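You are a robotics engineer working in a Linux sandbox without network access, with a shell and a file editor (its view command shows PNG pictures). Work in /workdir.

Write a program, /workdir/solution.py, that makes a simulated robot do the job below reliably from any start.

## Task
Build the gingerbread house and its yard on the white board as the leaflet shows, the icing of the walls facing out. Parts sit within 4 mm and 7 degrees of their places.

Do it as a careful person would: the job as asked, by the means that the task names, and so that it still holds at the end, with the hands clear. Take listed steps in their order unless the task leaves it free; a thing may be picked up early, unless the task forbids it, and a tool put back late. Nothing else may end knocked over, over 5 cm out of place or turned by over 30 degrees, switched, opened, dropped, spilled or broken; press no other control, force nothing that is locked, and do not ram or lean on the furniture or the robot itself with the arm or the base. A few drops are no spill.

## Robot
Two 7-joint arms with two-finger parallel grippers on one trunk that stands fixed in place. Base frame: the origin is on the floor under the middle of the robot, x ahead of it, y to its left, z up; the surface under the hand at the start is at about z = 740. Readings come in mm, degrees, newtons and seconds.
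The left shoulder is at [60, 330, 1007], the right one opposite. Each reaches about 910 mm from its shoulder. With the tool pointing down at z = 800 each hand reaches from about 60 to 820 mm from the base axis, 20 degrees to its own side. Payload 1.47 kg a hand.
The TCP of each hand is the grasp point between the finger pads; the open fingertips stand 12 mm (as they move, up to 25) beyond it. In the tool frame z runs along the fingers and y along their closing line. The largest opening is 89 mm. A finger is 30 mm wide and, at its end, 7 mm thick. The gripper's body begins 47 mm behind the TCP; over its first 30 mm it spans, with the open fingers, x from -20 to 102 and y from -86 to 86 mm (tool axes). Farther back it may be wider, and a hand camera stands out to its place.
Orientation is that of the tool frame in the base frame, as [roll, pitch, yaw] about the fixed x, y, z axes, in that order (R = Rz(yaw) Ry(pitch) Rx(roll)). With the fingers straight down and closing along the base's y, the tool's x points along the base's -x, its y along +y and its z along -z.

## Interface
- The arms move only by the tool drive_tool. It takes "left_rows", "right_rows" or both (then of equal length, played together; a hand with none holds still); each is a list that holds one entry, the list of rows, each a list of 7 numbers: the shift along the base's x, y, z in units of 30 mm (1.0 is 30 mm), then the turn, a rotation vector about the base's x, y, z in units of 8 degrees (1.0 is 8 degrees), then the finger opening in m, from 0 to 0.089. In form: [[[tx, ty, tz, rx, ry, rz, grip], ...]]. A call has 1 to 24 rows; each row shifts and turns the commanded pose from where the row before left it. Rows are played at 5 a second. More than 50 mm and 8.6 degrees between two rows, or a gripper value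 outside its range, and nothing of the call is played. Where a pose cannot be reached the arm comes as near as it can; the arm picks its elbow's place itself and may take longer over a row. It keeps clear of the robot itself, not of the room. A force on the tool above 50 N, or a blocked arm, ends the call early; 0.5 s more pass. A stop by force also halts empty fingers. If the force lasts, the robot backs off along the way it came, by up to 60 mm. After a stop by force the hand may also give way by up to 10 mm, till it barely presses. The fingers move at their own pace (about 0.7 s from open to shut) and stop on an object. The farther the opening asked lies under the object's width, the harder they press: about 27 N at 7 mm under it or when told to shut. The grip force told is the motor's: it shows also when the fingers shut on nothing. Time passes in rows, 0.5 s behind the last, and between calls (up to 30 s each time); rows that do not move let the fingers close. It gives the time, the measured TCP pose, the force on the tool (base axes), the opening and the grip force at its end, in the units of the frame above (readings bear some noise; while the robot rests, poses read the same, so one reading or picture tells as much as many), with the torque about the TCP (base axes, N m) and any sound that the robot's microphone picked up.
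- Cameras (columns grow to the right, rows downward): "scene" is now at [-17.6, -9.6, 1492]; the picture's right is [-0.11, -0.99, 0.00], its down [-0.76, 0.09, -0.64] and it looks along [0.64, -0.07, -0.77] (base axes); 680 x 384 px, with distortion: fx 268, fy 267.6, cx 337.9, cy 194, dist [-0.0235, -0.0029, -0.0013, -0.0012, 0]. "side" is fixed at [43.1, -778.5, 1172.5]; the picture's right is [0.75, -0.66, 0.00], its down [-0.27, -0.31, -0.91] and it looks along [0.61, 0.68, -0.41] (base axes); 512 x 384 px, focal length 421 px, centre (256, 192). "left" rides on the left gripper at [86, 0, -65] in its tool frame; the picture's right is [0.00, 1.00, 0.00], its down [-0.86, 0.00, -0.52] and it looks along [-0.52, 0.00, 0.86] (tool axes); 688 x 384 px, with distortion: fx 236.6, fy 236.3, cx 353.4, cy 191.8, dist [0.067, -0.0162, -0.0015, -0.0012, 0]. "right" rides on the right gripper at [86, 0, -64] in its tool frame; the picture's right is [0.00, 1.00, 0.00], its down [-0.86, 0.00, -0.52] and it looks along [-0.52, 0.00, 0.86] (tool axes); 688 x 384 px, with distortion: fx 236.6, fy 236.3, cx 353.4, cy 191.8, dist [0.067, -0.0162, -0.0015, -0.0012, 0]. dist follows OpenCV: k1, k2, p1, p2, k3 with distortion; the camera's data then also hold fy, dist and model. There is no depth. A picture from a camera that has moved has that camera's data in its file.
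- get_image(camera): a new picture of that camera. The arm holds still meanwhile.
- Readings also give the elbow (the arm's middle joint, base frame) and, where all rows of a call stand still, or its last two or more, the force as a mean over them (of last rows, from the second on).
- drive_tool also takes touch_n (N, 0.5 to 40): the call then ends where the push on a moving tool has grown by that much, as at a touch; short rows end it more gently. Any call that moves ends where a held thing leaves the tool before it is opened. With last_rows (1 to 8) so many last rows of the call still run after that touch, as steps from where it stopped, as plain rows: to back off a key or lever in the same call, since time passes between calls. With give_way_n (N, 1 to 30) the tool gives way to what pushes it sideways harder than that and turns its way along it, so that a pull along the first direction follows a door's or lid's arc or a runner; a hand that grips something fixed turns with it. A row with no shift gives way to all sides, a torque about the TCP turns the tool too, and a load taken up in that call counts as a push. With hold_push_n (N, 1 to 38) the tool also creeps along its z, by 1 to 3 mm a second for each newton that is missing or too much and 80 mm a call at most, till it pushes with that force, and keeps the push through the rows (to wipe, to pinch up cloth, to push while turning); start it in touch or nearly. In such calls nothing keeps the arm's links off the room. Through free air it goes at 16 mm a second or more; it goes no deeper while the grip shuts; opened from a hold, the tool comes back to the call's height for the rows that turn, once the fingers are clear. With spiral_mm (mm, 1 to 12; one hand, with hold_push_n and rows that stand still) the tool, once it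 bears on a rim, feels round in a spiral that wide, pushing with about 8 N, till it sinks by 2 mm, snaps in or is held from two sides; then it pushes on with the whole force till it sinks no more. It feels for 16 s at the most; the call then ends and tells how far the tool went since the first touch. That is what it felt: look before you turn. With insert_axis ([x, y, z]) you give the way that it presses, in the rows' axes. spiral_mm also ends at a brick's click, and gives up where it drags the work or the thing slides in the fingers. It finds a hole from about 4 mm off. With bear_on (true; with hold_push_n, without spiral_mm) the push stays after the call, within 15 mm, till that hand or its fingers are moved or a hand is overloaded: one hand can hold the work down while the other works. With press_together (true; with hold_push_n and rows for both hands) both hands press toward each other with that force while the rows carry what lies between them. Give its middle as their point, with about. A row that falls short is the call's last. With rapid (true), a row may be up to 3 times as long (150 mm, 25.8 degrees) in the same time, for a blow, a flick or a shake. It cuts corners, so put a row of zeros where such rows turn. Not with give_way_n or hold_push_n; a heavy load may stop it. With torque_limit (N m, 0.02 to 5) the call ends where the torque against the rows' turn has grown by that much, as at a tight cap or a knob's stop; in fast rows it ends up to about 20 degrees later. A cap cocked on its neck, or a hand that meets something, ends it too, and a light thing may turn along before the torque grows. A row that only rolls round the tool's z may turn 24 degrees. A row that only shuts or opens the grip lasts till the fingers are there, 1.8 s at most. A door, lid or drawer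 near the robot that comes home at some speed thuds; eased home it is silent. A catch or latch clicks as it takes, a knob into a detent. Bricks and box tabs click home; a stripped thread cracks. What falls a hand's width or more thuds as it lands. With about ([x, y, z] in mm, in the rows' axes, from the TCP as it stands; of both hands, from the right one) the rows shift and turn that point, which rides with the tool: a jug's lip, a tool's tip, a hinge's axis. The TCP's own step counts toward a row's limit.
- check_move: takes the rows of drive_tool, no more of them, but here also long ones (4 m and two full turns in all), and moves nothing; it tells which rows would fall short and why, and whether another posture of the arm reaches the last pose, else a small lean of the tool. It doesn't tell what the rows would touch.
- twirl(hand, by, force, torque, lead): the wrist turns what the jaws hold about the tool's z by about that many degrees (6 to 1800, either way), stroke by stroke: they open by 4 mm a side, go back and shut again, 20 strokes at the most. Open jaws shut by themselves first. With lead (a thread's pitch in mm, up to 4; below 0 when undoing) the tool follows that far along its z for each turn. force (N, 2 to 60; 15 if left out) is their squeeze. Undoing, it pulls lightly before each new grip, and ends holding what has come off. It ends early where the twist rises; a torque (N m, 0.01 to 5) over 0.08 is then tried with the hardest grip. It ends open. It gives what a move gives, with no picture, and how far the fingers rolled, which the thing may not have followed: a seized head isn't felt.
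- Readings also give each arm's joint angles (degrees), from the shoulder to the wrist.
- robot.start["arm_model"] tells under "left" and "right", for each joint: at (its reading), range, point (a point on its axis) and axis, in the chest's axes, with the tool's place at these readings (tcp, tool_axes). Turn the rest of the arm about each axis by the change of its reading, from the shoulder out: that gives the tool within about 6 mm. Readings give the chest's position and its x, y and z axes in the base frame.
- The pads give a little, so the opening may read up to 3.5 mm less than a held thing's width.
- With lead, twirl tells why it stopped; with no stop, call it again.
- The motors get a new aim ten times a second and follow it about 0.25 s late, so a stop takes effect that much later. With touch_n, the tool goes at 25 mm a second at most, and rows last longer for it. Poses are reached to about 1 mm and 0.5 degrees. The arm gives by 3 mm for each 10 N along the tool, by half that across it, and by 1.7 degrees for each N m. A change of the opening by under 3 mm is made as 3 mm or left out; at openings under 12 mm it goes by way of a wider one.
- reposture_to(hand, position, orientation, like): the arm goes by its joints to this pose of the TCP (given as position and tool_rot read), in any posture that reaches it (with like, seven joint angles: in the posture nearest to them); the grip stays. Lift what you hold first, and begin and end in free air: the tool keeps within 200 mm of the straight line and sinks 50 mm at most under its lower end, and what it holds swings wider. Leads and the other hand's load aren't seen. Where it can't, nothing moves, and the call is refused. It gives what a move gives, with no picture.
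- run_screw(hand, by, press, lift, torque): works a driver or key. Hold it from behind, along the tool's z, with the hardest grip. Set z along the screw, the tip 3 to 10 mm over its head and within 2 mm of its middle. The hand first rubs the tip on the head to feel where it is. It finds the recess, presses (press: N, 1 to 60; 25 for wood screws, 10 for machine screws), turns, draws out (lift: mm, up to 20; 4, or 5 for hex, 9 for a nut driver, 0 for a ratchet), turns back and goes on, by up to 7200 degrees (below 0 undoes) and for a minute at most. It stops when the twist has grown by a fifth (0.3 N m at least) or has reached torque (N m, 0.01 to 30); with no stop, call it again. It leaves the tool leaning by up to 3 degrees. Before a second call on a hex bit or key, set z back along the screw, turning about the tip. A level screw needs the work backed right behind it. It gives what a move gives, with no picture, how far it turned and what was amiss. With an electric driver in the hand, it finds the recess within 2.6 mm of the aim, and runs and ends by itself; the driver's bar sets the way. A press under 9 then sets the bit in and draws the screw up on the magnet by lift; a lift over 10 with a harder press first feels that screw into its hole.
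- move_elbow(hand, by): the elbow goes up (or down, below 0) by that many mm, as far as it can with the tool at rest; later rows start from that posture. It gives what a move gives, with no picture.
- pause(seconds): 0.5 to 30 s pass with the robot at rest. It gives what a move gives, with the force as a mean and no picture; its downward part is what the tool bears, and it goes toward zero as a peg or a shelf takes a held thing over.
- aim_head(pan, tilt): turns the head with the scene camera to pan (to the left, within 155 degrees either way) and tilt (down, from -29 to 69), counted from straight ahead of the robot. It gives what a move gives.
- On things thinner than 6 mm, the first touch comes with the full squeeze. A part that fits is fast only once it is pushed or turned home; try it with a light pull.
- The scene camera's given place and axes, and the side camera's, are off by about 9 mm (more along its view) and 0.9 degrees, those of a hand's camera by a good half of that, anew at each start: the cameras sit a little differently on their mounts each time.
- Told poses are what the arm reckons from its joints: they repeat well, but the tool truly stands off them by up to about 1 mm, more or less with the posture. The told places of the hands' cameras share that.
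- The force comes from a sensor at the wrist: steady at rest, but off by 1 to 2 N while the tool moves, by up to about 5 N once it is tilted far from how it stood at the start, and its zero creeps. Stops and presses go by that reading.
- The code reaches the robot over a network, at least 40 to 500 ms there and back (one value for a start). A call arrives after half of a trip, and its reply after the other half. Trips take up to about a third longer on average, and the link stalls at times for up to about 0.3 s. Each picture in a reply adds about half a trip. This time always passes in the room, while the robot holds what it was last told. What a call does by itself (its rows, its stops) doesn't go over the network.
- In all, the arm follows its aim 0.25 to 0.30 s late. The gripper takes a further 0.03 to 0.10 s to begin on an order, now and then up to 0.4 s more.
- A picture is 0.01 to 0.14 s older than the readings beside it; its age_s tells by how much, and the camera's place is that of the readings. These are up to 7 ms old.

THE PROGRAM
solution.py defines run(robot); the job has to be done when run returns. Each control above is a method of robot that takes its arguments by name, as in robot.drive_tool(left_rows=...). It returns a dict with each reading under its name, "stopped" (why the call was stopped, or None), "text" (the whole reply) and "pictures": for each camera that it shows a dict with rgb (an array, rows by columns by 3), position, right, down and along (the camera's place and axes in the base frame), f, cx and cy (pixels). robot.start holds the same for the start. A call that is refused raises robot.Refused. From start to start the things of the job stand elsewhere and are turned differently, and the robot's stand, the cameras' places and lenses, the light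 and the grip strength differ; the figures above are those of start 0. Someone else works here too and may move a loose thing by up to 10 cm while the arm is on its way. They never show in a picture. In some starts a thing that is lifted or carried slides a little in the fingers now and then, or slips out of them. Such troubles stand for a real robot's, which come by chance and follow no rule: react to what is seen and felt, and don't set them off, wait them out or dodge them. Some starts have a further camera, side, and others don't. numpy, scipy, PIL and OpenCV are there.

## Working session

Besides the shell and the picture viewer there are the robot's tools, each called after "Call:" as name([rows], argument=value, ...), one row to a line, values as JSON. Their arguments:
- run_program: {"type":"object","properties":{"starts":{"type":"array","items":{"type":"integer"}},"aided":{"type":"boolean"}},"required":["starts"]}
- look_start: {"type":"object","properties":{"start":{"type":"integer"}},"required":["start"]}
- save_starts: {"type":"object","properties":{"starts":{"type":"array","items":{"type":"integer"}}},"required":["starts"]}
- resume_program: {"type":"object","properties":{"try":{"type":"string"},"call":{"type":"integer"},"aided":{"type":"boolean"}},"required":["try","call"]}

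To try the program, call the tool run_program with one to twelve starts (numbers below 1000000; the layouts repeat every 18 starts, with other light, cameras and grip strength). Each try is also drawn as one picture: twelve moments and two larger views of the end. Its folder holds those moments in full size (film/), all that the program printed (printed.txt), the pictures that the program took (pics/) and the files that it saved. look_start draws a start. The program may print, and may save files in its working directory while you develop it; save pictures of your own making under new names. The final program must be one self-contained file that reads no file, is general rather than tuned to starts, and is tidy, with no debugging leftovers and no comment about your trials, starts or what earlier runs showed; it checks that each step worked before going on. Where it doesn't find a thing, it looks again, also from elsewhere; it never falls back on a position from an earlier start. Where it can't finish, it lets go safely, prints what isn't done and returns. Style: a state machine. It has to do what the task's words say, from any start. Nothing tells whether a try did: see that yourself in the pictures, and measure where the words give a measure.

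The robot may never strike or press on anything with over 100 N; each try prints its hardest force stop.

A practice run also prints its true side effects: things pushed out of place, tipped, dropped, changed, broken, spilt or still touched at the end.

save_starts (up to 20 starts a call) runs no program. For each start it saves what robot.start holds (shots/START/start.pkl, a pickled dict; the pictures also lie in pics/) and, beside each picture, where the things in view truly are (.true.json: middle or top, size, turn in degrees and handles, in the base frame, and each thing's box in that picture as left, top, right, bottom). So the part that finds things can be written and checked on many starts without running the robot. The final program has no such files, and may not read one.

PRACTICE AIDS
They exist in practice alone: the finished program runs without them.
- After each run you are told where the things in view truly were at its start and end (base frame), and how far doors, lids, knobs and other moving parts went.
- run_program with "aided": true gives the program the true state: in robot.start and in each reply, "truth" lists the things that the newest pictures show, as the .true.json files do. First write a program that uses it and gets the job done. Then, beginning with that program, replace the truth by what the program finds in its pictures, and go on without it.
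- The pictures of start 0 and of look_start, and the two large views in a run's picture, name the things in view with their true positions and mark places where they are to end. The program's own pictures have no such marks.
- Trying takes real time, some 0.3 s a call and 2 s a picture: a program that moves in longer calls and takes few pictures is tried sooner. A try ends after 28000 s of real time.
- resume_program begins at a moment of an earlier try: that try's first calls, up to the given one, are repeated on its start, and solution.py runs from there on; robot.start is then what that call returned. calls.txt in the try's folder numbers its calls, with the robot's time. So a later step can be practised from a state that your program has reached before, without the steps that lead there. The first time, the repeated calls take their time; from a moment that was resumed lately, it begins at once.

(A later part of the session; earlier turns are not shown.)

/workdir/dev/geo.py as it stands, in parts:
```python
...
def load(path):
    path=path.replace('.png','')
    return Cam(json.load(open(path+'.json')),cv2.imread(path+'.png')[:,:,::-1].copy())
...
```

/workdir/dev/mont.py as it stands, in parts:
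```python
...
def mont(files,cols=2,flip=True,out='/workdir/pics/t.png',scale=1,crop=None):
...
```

```bash
cd /workdir; ls; ls dev runs shots; cat dev/geo.py dev/base.py dev/base2.py
```

```text
dev
pics
runs
shots
solution.py
start0
dev:
base.py
base2.py
cal0.py
ex1.py
ex2.py
ex3.py
geo.py
m8.npy
mont.py
t1.py
t2.py

runs:
002_start1
003_start2
004_start9
005_start8
006_start3
007_start19
007_start20
007_start23
007_start24
007_start25
007_start26
007_start28
007_start29
007_start30
007_start34

shots:
0
1
10
11
12
13
14
15
16
17
2
3
4
5
6
7
8
9
import numpy as np, cv2, json, pickle
class Cam:
    def __init__(s,d,rgb=None):
        s.p=np.array(d['position'],float)
        R=np.array([d['right'],d['down'],d['along']],float)
        u,_,vt=np.linalg.svd(R); s.R=u@vt
        s.K=np.array([[d['f'],0,d['cx']],[0,d.get('fy',d['f']),d['cy']],[0,0,1.]])
        s.dist=np.array(d.get('dist',[0]*5),float)
        s.rgb=d.get('rgb',rgb)
    def proj(s,P):
        P=np.asarray(P,float).reshape(-1,3)
        q=(P-s.p)@s.R.T
        x=q[:,0]/q[:,2];y=q[:,1]/q[:,2];r=x*x+y*y
        k1,k2,p1,p2,k3=s.dist
        g=1+k1*r+k2*r*r+k3*r**3
        xd=x*g+2*p1*x*y+p2*(r+2*x*x); yd=y*g+p1*(r+2*y*y)+2*p2*x*y
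        return np.c_[s.K[0,0]*xd+s.K[0,2],s.K[1,1]*yd+s.K[1,2]]
    def ray(s,uv):
        uv=np.asarray(uv,float).reshape(-1,1,2)
        n=cv2.undistortPoints(uv,s.K,s.dist).reshape(-1,2)
        d=np.c_[n,np.ones(len(n))]@s.R
        return d/np.linalg.norm(d,axis=1,keepdims=True)
    def onz(s,uv,z):
        d=s.ray(uv); return s.p+d*((z-s.p[2])/d[:,2])[:,None]
def load(path):
    path=path.replace('.png','')
    return Cam(json.load(open(path+'.json')),cv2.imread(path+'.png')[:,:,::-1].copy())
def tri(cams,uvs):
    A=np.zeros((3,3));b=np.zeros(3)
    for c,uv in zip(cams,uvs):
        d=c.ray(uv)[0];M=np.eye(3)-np.outer(d,d);A+=M;b+=M@c.p
    return np.linalg.solve(A,b)
def ortho(c,o,ex,ey,w,h,res):
    X,Y=np.meshgrid(np.arange(0,w,res),np.arange(0,h,res))
    P=np.array(o)+X[...,None]*np.array(ex)+Y[...,None]*np.array(ey)
    uv=c.proj(P.reshape(-1,3)).reshape(X.shape+(2,)).astype(np.float32)
    return cv2.remap(c.rgb,uv[...,0],uv[...,1],cv2.INTER_CUBIC)
def grid(im,x0,y0,res,sx=1,sy=1,step=10,gain=1.2):
    im=np.clip(im[:,:,::-1]*gain,0,255).astype(np.uint8).copy();h,w=im.shape[:2];ov=im.copy()
    for v in range(-400,400,step):
        px=int(round((v-x0)*sx/res));py=int(round((v-y0)*sy/res))
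        if 0<=px<w: cv2.line(ov,(px,0),(px,h),(255,255,0),1);cv2.putText(im,str(v),(px-8,10),0,.33,(255,0,0),1);cv2.putText(ov,str(v),(px-8,10),0,.33,(255,0,0),1)
        if 0<=py<h: cv2.line(ov,(0,py),(w,py),(255,255,0),1);cv2.putText(im,str(v),(0,py+3),0,.33,(255,0,0),1);cv2.putText(ov,str(v),(0,py+3),0,.33,(255,0,0),1)
    return cv2.addWeighted(im,.7,ov,.3,0)
import numpy as np, cv2, time
from scipy.spatial.transform import Rotation as Rot
def Rz(a): return Rot.from_euler('z',a,degrees=True).as_matrix()
def Ry(a): return Rot.from_euler('y',a,degrees=True).as_matrix()
def Rx(a): return Rot.from_euler('x',a,degrees=True).as_matrix()
DOWN=np.diag([-1.,1,-1])
CAMP=np.array([86.,0,-65])
class Bot:
    def __init__(s,robot):
        s.r=robot; s.last=robot.start; s.grip={h:min(.089,robot.start[h+'_opening']/1000) for h in('left','right')}
    def pose(s,h):
        return np.array(s.last[h+'_position'],float),Rot.from_euler('xyz',s.last[h+'_tool_rot'],degrees=True).as_matrix()
    def go(s,h,p=None,R=None,grip=None,step=35,turn=8,hold=0,**kw):
        p0,R0=s.pose(h)
        p=p0 if p is None else np.array(p,float); R=R0 if R is None else R
        if grip is not None: s.grip[h]=grip/1000
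        d=p-p0; rv=Rot.from_matrix(R@R0.T).as_rotvec(degrees=True)
        n=int(max(1,np.ceil(np.linalg.norm(d)/step),np.ceil(np.linalg.norm(rv)/turn)))
        rows=[list(d/n/30)+list(rv/n/8)+[s.grip[h]]]*n+[[0]*6+[s.grip[h]]]*hold
        rows=[[float(x) for x in r] for r in rows]
        for i in range(0,len(rows),24):
            s.last=s.r.drive_tool(**{h+'_rows':[rows[i:i+24]]},**kw)
            if s.last['stopped']: print('STOP',s.last['stopped']); break
        p1,R1=s.pose(h)
        print(h,'go',p.round(1),'err',(p1-p).round(1),Rot.from_matrix(R1@R.T).as_rotvec(degrees=True).round(1),'F',s.last[h+'_ft_force'],'op',s.last[h+'_opening'],'J',s.last[h+'_joint angles'])
        return s.last
    def camto(s,h,c,R,**kw):
        return s.go(h,np.array(c,float)-R@CAMP,R,**kw)
    def snap(s,c): return s.r.get_image(camera=c)['pictures'][c]
class Kin:
    def __init__(s,start,h):
        m=start['arm_model'][h]; c=np.array(start['chest position'],float)
        s.at=np.array(m['at']); s.pt=np.array(m['point'])+c; s.ax=np.array(m['axis']); s.ax/=np.linalg.norm(s.ax,axis=1,keepdims=True)
        s.tcp=np.array(m['tcp'])+c; s.R=np.array(m['tool_axes']).T; s.lim=np.array(m['range'])
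    def fk(s,q):
        R=np.eye(3);t=np.zeros(3);P=[];A=[]
        for i in range(7):
            p=R@s.pt[i]+t;a=R@s.ax[i];P.append(p);A.append(a)
            Q=cv2.Rodrigues(a*np.radians(q[i]-s.at[i]))[0]
            R=Q@R;t=Q@(t-p)+p
        return R@s.tcp+t,R@s.R,np.array(P),np.array(A)
    def ik(s,p,R,q0,pref=None):
        q=np.array(q0,float)
        for k in range(200):
            pp,RR,P,A=s.fk(q)
            e=np.r_[(p-pp)/300,cv2.Rodrigues(R@RR.T)[0].ravel()]
            J=np.c_[np.cross(A,pp-P)/300,A].T
            Ji=J.T@np.linalg.inv(J@J.T+1e-4*np.eye(6))
            d=Ji@e
            if k<150: d+=(np.eye(7)-Ji@J)@(np.radians(-q*[0,0,1,0,1,0,0])*.3)
            d*=min(1,.2/max(1e-9,np.abs(d).max()))
            q=np.clip(q+np.degrees(d),s.lim[:,0]+2,s.lim[:,1]-2)
        return q,np.linalg.norm(e)*300
def rpy(R): return [float(x) for x in Rot.from_matrix(R).as_euler('xyz',degrees=True)]
def lookat(along,down):
    a=np.array(along,float);a/=np.linalg.norm(a);d=np.array(down,float);d-=a*(a@d);d/=np.linalg.norm(d)
    z=.856*a-.517*d;x=-.517*a-.856*d
    z/=np.linalg.norm(z);x/=np.linalg.norm(x)
    return np.c_[x,np.cross(z,x),z]
LOG=[]
def log(*a): LOG.append(' '.join(str(x) for x in a)); open('log.txt','w').write('\n'.join(LOG))
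class Bot2(Bot):
    def __init__(s,robot):
        Bot.__init__(s,robot); s.K={h:Kin(robot.start,h) for h in('left','right')}; s.cmd={h:s.pose(h) for h in('left','right')}
    def go(s,h,p=None,R=None,grip=None,step=35,turn=8,hold=0,**kw):
        p0,R0=s.cmd[h]
        p=p0 if p is None else np.array(p,float); R=R0 if R is None else R
        if grip is not None: s.grip[h]=grip/1000
        d=p-p0; rv=Rot.from_matrix(R@R0.T).as_rotvec(degrees=True)
        n=int(max(1,np.ceil(np.linalg.norm(d)/step),np.ceil(np.linalg.norm(rv)/turn)))
        rows=[list(d/n/30)+list(rv/n/8)+[s.grip[h]]]*n+[[0]*6+[s.grip[h]]]*hold
        rows=[[float(x) for x in r] for r in rows]
        s.cmd[h]=(p,R)
        for i in range(0,len(rows),24):
            s.last=s.r.drive_tool(**{h+'_rows':[rows[i:i+24]]},**kw)
            if s.last['stopped']: log('STOP',s.last['stopped'],s.last['text'][-300:].replace('\n','|')); s.cmd[h]=s.pose(h); break
        p1,R1=s.pose(h)
        log(s.last['time'],h,'go',p.round(1),'err',(p1-p).round(1),Rot.from_matrix(R1@R.T).as_rotvec(degrees=True).round(1),'F',s.last[h+'_ft_force'],'op',s.last[h+'_opening'],s.last[h+'_gripper_force'])
        return s.last
    def rep(s,h,p,R):
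        q,e=s.K[h].ik(np.array(p,float),R,[0,0,0,90,0,80,0])
        s.last=s.r.reposture_to(hand=h,position=[float(x) for x in p],orientation=rpy(R),like=[float(x) for x in q]); s.cmd[h]=s.pose(h)
```

```bash
cd /workdir; cat dev/cal0.py dev/mont.py dev/ex3.py
```

```text
# throw-away: bundle adjustment of mounts + board geometry
from geo import *
from scipy.optimize import least_squares
from scipy.ndimage import map_coordinates, gaussian_filter1d
import copy,glob,sys
def corr(c,m):
    d=copy.copy(c); d.p=c.p+m[:3]@c.R; d.R=cv2.Rodrigues(np.radians(m[3:6]))[0]@c.R; d.K=c.K.copy(); d.K[[0,1],[0,1]]*=1+m[6]/100; return d
names=dict(hx=113,hy=123,gx=40,gox=48.7,goy=50.7,gix=40.3,giy=42.3,fx=40,fy=108,fl=30.7,fw=4.2,tx=-72,ty=92,tl=12.7,tw=4.2,cx=-48,cy=32,cr=4.3)
def segs(g):
    S=[] # p0,p1,kind ; dark is on the left of direction
    def rect(cx,cy,a,b,sg,kind,cut=1.5):
        P=[(cx+a,cy-b),(cx+a,cy+b),(cx-a,cy+b),(cx-a,cy-b)][::sg]
        for i in range(4): S.append((np.array(P[i]),np.array(P[(i+1)%4]),kind,cut))
    rect(0,0,g['hx'],g['hy'],-1,'out',14)
    rect(g['gx'],0,g['gox'],g['goy'],1,'slot');rect(g['gx'],0,g['gix'],g['giy'],-1,'slot')
    for s in(1,-1):
        rect(g['fx'],s*g['fy'],g['fl'],g['fw'],1,'slot');rect(g['tx'],s*g['ty'],g['tw'],g['tl'],1,'slot')
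        a=np.linspace(0,2*np.pi,9);P=np.c_[g['cx']+g['cr']/np.cos(np.pi/8)*np.cos(a),s*g['cy']+g['cr']/np.cos(np.pi/8)*np.sin(a)]
        for i in range(8): S.append((P[i],P[i+1],'slot',0))
    return S
G0=dict(names);NS=[max(1,int((np.linalg.norm(b-a)-2*c)/4)) for a,b,k,c in segs(G0)]
def samples(g):
    P=[];T=[];K=[]
    for (a,b,k,c),n in zip(segs(g),NS):
        L=np.linalg.norm(b-a);t=(b-a)/L
        for s in (np.arange(n)+.5)/n: P.append(a+t*(c+s*(L-2*c)));T.append(t);K.append(k=='out')
    return np.array(P),np.array(T),np.array(K)
def world(P,z,b):
    th=np.radians(b[3]);R=np.array([[np.cos(th),-np.sin(th)],[np.sin(th),np.cos(th)]])
    return np.c_[P@R.T+b[:2],b[2]+z+np.zeros(len(P))]
CH=1.2
def pts(g,b,c,S=None):
    P,T,K=S or samples(g);N=np.c_[-T[:,1],T[:,0]]
    W=world(P,0,b);n=world(P+N,0,b)-W;v=c.p-W
    side=(v*n).sum(1)
    z=np.where(K,np.where(side>0,-18,0),np.where(side+v[:,2]>0,-CH,0))
    P2=P-N*np.where(~K&(z==0),CH,0)[:,None]
    return world(P2,z,b),world(P2+T*.5,z,b),world(P2+N*.5,z,b),K
def find(c,g,b,rng):
    W,Wt,Wn,K=pts(g,b,c);u=c.proj(W);t=c.proj(Wt)-u;t/=np.linalg.norm(t,axis=1,keepdims=True);n=np.c_[-t[:,1],t[:,0]]
    n*=np.sign(((c.proj(Wn)-u)*n).sum(1))[:,None]
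    s=np.arange(-rng-3,rng+3.01,.25);Q=u[:,None]+n[:,None]*s[None,:,None]
    B=c.rgb[:,:,2].astype(float)
    pr=np.mean([map_coordinates(B,[Q[...,1]+k*t[:,1:],Q[...,0]+k*t[:,:1]],order=1,cval=np.nan) for k in(-1,0,1)],0)
    d=-gaussian_filter1d(pr,2,axis=1,order=1)*4;d=np.nan_to_num(d[:,12:-12]);i=d.argmax(1);ii=np.clip(i,1,d.shape[1]-2);r=np.arange(len(i))
    off=s[12:-12][i]+.25*np.clip(.5*(d[r,ii-1]-d[r,ii+1])/(d[r,ii-1]-2*d[r,ii]+d[r,ii+1]-1e-9),-1,1)
    ok=(d[r,i]>8)&(i==ii)&(np.nanmin(pr,1)>50)&np.isfinite(pr).all(1)&((W-c.p)@c.R[2]>20)
    return u+n*off[:,None],n,ok
if __name__=='__main__':
    P='../runs/005_start8/pics/'
    V=[(0,load(P+n+'_left')) for n in '006 009 011 013 016 018 020'.split()]+[(1,load(P+n+'_right')) for n in '026 028 030 033 035 037 040'.split()]
    keys=list(names);x=np.r_[568,-29,758,-2,np.zeros(14),[names[k] for k in keys],np.zeros(42)];x0=x.copy()
    def un(x): return x[:4],[x[4:11],x[11:18]],dict(zip(keys,x[18:18+len(keys)])),x[18+len(keys):].reshape(-1,3)
    def cam(i,x):
        b,M,g,e=un(x);d=corr(V[i][1],M[V[i][0]]);d.p=d.p+e[i];return d
    for rng in (14,8,4,2,2):
        b,M,g,e=un(x);F=[find(cam(i,x),g,b,rng) for i in range(len(V))]
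        def res(x):
            b,M,g,e=un(x);S=samples(g);r=[]
            for i,(q,n,ok) in enumerate(F):
                c=cam(i,x);r.append(((c.proj(pts(g,b,c,S)[0])-q)*n).sum(1)[ok])
            return np.r_[np.concatenate(r),(x-x0)[18:18+len(keys)]*(10 if rng>4 else .05),e.ravel()*(10 if rng>4 else .5),(g["hx"]-113)*100,(g["hy"]-123)*100]
        o=least_squares(res,x,loss='soft_l1',f_scale=rng/6,max_nfev=15);x=o.x
        print(rng,np.median(np.abs(o.fun)).round(3),len(o.fun))
    np.set_printoptions(suppress=True,precision=2)
    b,M,g,e=un(x);print(b,M,{k:round(float(v),2) for k,v in g.items()},e.T);np.save('m8.npy',M)
import sys,cv2,numpy as np,glob,os
def mont(files,cols=2,flip=True,out='/workdir/pics/t.png',scale=1,crop=None):
    ims=[]
    for f in files:
        im=cv2.imread(f)
        if crop: im=im[crop[1]:crop[3],crop[0]:crop[2]]
        if flip: im=im[::-1,::-1].copy()
        if scale!=1: im=cv2.resize(im,None,fx=scale,fy=scale,interpolation=cv2.INTER_CUBIC if scale>1 else cv2.INTER_AREA)
        im=im.copy();cv2.putText(im,os.path.basename(f)[:-4],(3,14),0,.5,(0,255,255),1)
        ims.append(im)
    h=max(i.shape[0] for i in ims);w=max(i.shape[1] for i in ims)
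    rows=(len(ims)+cols-1)//cols
    o=np.zeros((rows*h,cols*w,3),np.uint8)
    for k,i in enumerate(ims): o[k//cols*h:k//cols*h+i.shape[0],k%cols*w:k%cols*w+i.shape[1]]=i
    cv2.imwrite(out,o)
def run(robot):
    np.set_printoptions(suppress=True,precision=1)
    b=Bot2(robot)
    b.rep('right',[400,-380,1020],Rz(180)@DOWN); b.rep('left',[400,380,1020],Rz(180)@DOWN)
    def truth(c): return robot.get_image(camera=c)['truth']
    def near(T,n,p):
        L=[t for t in T if t['name']==n]
        return min(L,key=lambda t:np.linalg.norm(np.array(t['centre'])-p)) if L else None
    T0=truth('scene');B=np.array(near(T0,'snow board',0)['centre'])
    spec={'door gable':(838,24,180),'window gable':(838,24,180),'gingerbread roof':(779,36,90),'biscuit fence':(792,20,180),'tree lower half':(805,20,180),'tree upper half':(808,20,180),'candy cane':(812,20,180),'biscuit chimney':(783,46,180)}
    cur='left'
    for n,(z,op,da) in spec.items():
        for t in [t for t in T0 if t['name']==n]:
            p=np.array(t['centre']);h='left' if p[1]>B[1]+100 else 'right'
            if np.hypot(p[0]-60,abs(p[1])-330)>680: continue
            if h!=cur: b.go(cur,[400,380 if cur=='left' else -380,1020]);cur=h
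            def tgt(t):
                psi=(t['yaw']+da-90)%180+90; return np.array([t['centre'][0],t['centre'][1],z+(t['foot_top_z'][0]-745 if 'roof' in n else t['foot_top_z'][0]-740 if 'chim' in n else 0)]),Rz(psi)@DOWN
            g,R=tgt(t);b.go(h,[g[0],g[1],940],R,grip=op);b.go(h,g+[0,0,50]);t=near(truth(h),n,p)
            if t is None: continue
            if np.linalg.norm(np.array(t['centre'])-p)>2: log('MOVED',n,p,t)
            g,R=tgt(t);b.go(h,g+[0,0,50],R);b.go(h,g,step=10);b.go(h,grip=0,hold=2)
            t=near(truth(h),n,p);P,Q=b.pose(h);r0=(np.array(t['centre'])-P)@Q;y0=t['yaw']-rpy(Q)[2]
            def chk(tag):
                P,Q=b.pose(h);t=near(truth(h),n,P)
                if t is None: log('LOST',n,tag);return
                log('HELD',n,tag,(np.array(t['centre'])-P)@Q-r0,round((t['yaw']-rpy(Q)[2]-y0+180)%360-180),t['tilt'],t['centre'],t['size'])
            b.go(h,g+[0,0,20],step=6);b.go(h,[g[0],g[1],940]);chk('up')
            b.go(h,[B[0],B[1],940]);chk('over');b.go(h,[B[0],B[1],880]);b.go(h,[B[0],B[1],940]);b.go(h,[g[0],g[1],940]);b.go(h,g+[0,0,25]);chk('back')
            b.go(h,g,step=5,touch_n=5);b.go(h,grip=op,hold=2);b.go(h,[g[0],g[1],940],step=25)
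```

View /workdir/start0/pics/000_scene.png

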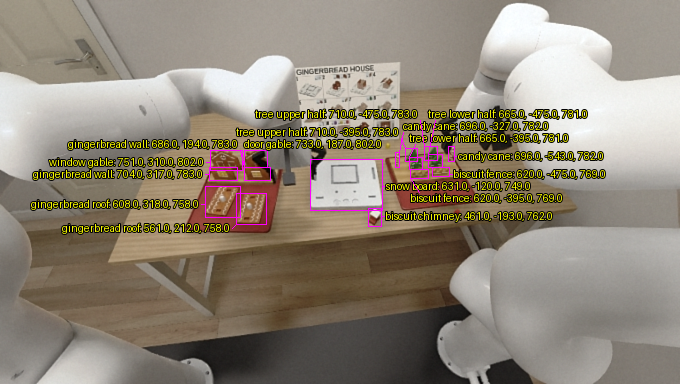

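```bash
cd /workdir; ls shots/0 shots/0/pics; cat shots/0/pics/*scene.true.json | head -c 2500; echo; ls runs/007_start19 runs/007_start19/pics | head -50; cd dev; python3 -c "
from mont import *
import glob
mont([glob.glob('../shots/%d/pics/*scene.png'%i)[0] for i in (1,3,6,7,15,12)],2,False)"
```

```text
shots/0:
pics
start.pkl

shots/0/pics:
000_left.json
000_left.png
000_left.true.json
000_right.json
000_right.png
000_right.true.json
000_scene.json
000_scene.png
000_scene.true.json
000_side.json
000_side.png
000_side.true.json
{"time_s": 0.0, "things": [{"name": "snow board", "centre": [631.0, -120.0, 749.0], "size": [246.0, 226.0, 18.0], "yaw": -96.0, "tilt": 0, "foot_top_z": [740.0, 758.0], "box": [310, 159, 382, 210]}, {"name": "window gable", "centre": [751.0, 310.0, 802.0], "size": [100.0, 7.0, 107.0], "yaw": -98.0, "tilt": 0, "foot_top_z": [749.0, 856.0], "box": [210, 150, 242, 170]}, {"name": "door gable", "centre": [733.0, 187.0, 802.0], "size": [100.0, 7.0, 107.0], "yaw": -98.0, "tilt": 0, "foot_top_z": [749.0, 856.0], "box": [244, 150, 267, 167]}, {"name": "gingerbread wall", "centre": [704.0, 317.0, 783.0], "size": [80.0, 7.0, 68.0], "yaw": -98.0, "tilt": 0, "foot_top_z": [749.0, 817.0], "box": [209, 167, 237, 180]}, {"name": "gingerbread roof", "centre": [608.0, 318.0, 758.0], "size": [77.0, 124.0, 26.0], "yaw": 75.0, "tilt": 0, "foot_top_z": [745.0, 771.0], "box": [205, 186, 240, 217]}, {"name": "tree lower half", "centre": [665.0, -395.0, 781.0], "size": [54.0, 7.0, 64.0], "yaw": -90.0, "tilt": 0, "foot_top_z": [749.0, 813.0], "box": [409, 157, 422, 169]}, {"name": "tree upper half", "centre": [710.0, -395.0, 783.0], "size": [54.0, 7.0, 68.0], "yaw": -90.0, "tilt": 0, "foot_top_z": [749.0, 816.0], "box": [405, 148, 417, 161]}, {"name": "biscuit fence",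 "centre": [620.0, -395.0, 769.0], "size": [60.0, 7.0, 41.0], "yaw": -90.0, "tilt": 0, "foot_top_z": [749.0, 790.0], "box": [410, 169, 428, 178]}, {"name": "candy cane", "centre": [696.0, -327.0, 782.0], "size": [30.0, 8.0, 72.0], "yaw": 0.0, "tilt": 2, "foot_top_z": [745.0, 818.0], "box": [395, 152, 399, 167]}, {"name": "gingerbread wall", "centre": [686.0, 194.0, 783.0], "size": [80.0, 7.0, 68.0], "yaw": -98.0, "tilt": 0, "foot_top_z": [749.0, 817.0], "box": [244, 167, 270, 180]}, {"name": "gingerbread roof", "centre": [561.0, 212.0, 758.0], "size": [77.0, 124.0, 26.0], "yaw": -98.0, "tilt": 0, "foot_top_z": [745.0, 771.0], "box": [236, 193, 266, 224]}, {"name": "tree lower half", "centre": [665.0, -475.0, 781.0], "size": [54.0, 7.0, 64.0], "yaw": -90.0, "tilt": 0, "foot_top_z": [749.0, 813.0], "box": [428, 154, 442, 167]}, {"name": "tree upper half", "centre": [710.0, -475.0, 783.0], "size": [54.0, 7.0, 68.0], "yaw": -90.0, "tilt": 0, "foot_top_z": [749.0, 816.0], "box": [424, 146, 437, 160]}, {"name": "biscuit fence", "centre": [620.0, -475.0, 769.0], "size": [60.0, 7.0, 41.0], "yaw": -90.0, "tilt": 0, "foot_top_z": [749.0, 790.0], "box": [432, 167, 449, 176]}, {"name": "candy cane", "centre": [696.0, -543.0, 782.
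runs/007_start19:
calls.txt
film
film.png
log.txt
pics
printed.txt
solution.py

runs/007_start19/pics:
000_left.json
000_left.png
000_right.json
000_right.png
000_scene.json
000_scene.png
000_side.json
000_side.png
004_scene.json
004_scene.png
007_left.json
007_left.png
012_left.json
012_left.png
016_left.json
016_left.png
019_left.json
019_left.png
025_left.json
025_left.png
032_left.json
032_left.png
037_left.json
037_left.png
041_left.json
041_left.png
044_left.json
044_left.png
050_left.json
050_left.png
058_left.json
058_left.png
062_left.json
062_left.png
066_left.json
066_left.png
069_left.json
069_left.png
075_left.json
075_left.png
```

View /workdir/pics/t.png

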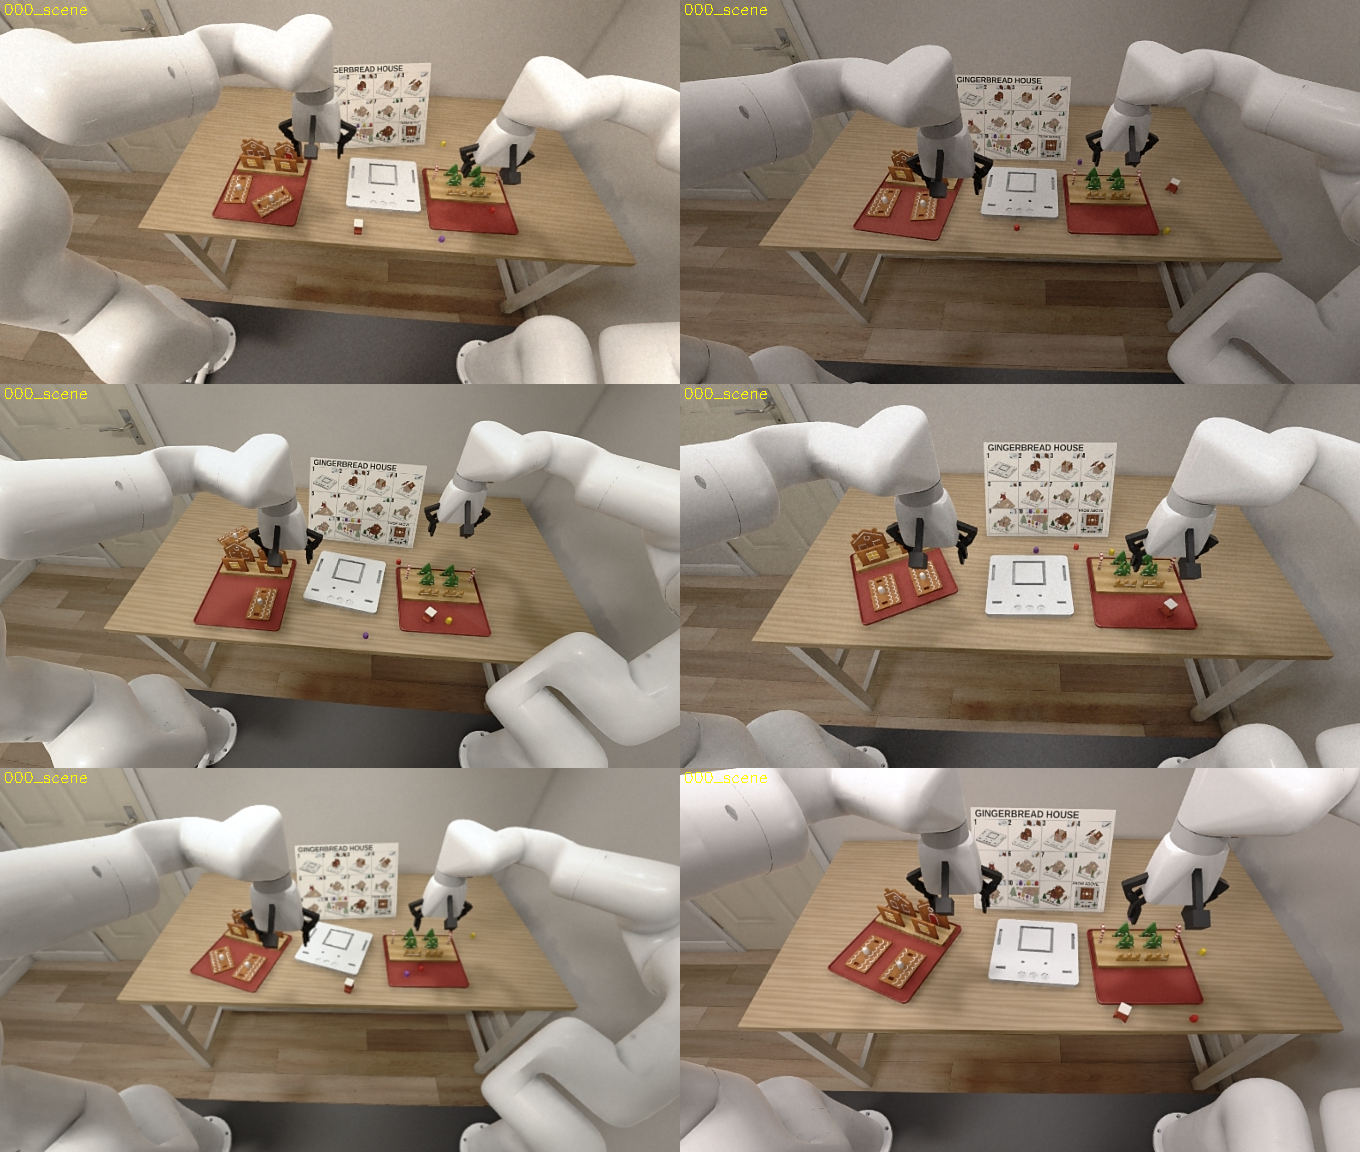

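```bash
cd /workdir/dev; python3 -c "
from mont import *
import glob
f=sorted(glob.glob('../runs/007_start19/pics/*.png'))
print(len(f))
mont([x for x in f if 'scene' not in x and 'side' not in x][2:60:5],3,True,'/workdir/pics/u.png')
"; python3 - <<'E'
import json,glob,numpy as np
for i in range(18):
    T={}
    for f in glob.glob(f'/workdir/shots/{i}/pics/*.true.json'):
        for t in json.load(open(f))['things']:
            T[(t['name'],tuple(t['centre']))]=t
    s=''
    for n in ['snow board','door gable','window gable','gingerbread roof','biscuit chimney']:
        for t in T.values():
            if t['name']==n: s+=' %s(%d,%d,%d)'%(n.split()[-1][0] if 'gable' not in n else n[0],t['centre'][0],t['centre'][1],t['yaw'])
    L=[t['centre'] for t in T.values() if t['name']=='tree lower half']
    print(i,s,'rack',np.mean(L,0)[:2] if L else None,len(L))
E
```

```text
70
0  b(631,-120,-96) d(733,187,-98) w(751,310,-98) r(608,318,75) r(561,212,-98) c(461,-193,134) rack [ 665. -435.] 2
1  b(606,-99,-91) d(680,247,-92) w(685,371,-92) r(542,405,93) r(500,273,-138) c(417,-18,-1) rack [ 615. -385.] 2
2  b(590,12,-86) d(673,297,-105) w(706,417,-105) r(552,452,-103) r(505,344,-105) c(740,-340,153) rack [ 615. -285.] 2
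3  b(703,2,-92) d(772,287,-97) w(788,410,-97) r(643,455,88) r(632,315,-84) c(733,-520,53) rack [ 715. -285.] 2
4  b(629,17,-95) d(729,371,-89) w(726,495,-89) r(552,491,-89) r(555,367,-89) c(458,-9,36) rack [ 665. -285.] 2
5  b(547,-71,-103) d(683,223,-102) w(709,344,-102) r(539,381,-102) r(515,260,-55) c(366,-99,-168) rack [ 565. -385.] 2
6  b(567,31,-100) d(622,300,-91) w(624,424,-91) r(762,499,50) r(448,301,-91) c(435,-236,-42) rack [ 565. -285.] 2
7  b(577,-12,-89) d(749,387,-63) w(692,497,-63) r(538,417,-63) r(595,307,-63) c(489,-399,-146) rack [ 615. -335.] 2
8  b(568,-29,-92) d(619,218,-100) w(641,340,-100) r(470,371,-100) r(460,253,161) c(483,-544,109) rack [ 565. -335.] 2
9  b(522,-93,-92) d(592,149,-93) w(598,273,-93) r(425,283,-93) r(455,126,-90) c(393,-570,43) rack [ 515. -385.] 2
10  b(529,-42,-87) d(659,188,-97) w(674,311,-97) r(502,332,-97) r(482,236,91) c(818,-329,-159) rack [ 565. -335.] 2
11  b(536,-52,-92) d(622,251,-89) w(620,375,-89) r(484,375,165) r(475,224,-99) c(794,-339,7) rack [ 565. -385.] 2
12  b(559,-36,-95) d(658,270,-114) w(708,384,-114) r(549,454,-114) r(499,340,-114) c(353,-251,-121) rack [ 565. -335.] 2
13  b(604,74,-84) d(725,398,-90) w(726,522,-90) r(594,528,97) r(551,400,-90) c(430,116,173) rack [ 615. -235.] 2
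14  b(640,-33,-100) d(737,266,-88) w(732,390,-88) r(537,398,106) r(576,260,-19) c(512,-320,-74) rack [ 665. -335.] 2
15  b(722,45,-108) d(778,301,-108) w(817,418,-108) r(648,473,117) r(613,356,-108) c(525,-9,158) rack [ 715. -285.] 2
16  b(528,-22,-90) d(646,209,-100) w(667,331,-100) r(480,378,71) r(475,239,-100) c(374,-133,-14) rack [ 565. -335.] 2
17  b(547,-128,-100) d(675,139,-94) w(684,263,-94) r(508,270,72) r(479,136,98) c(383,-518,0) rack [ 565. -435.] 2
```

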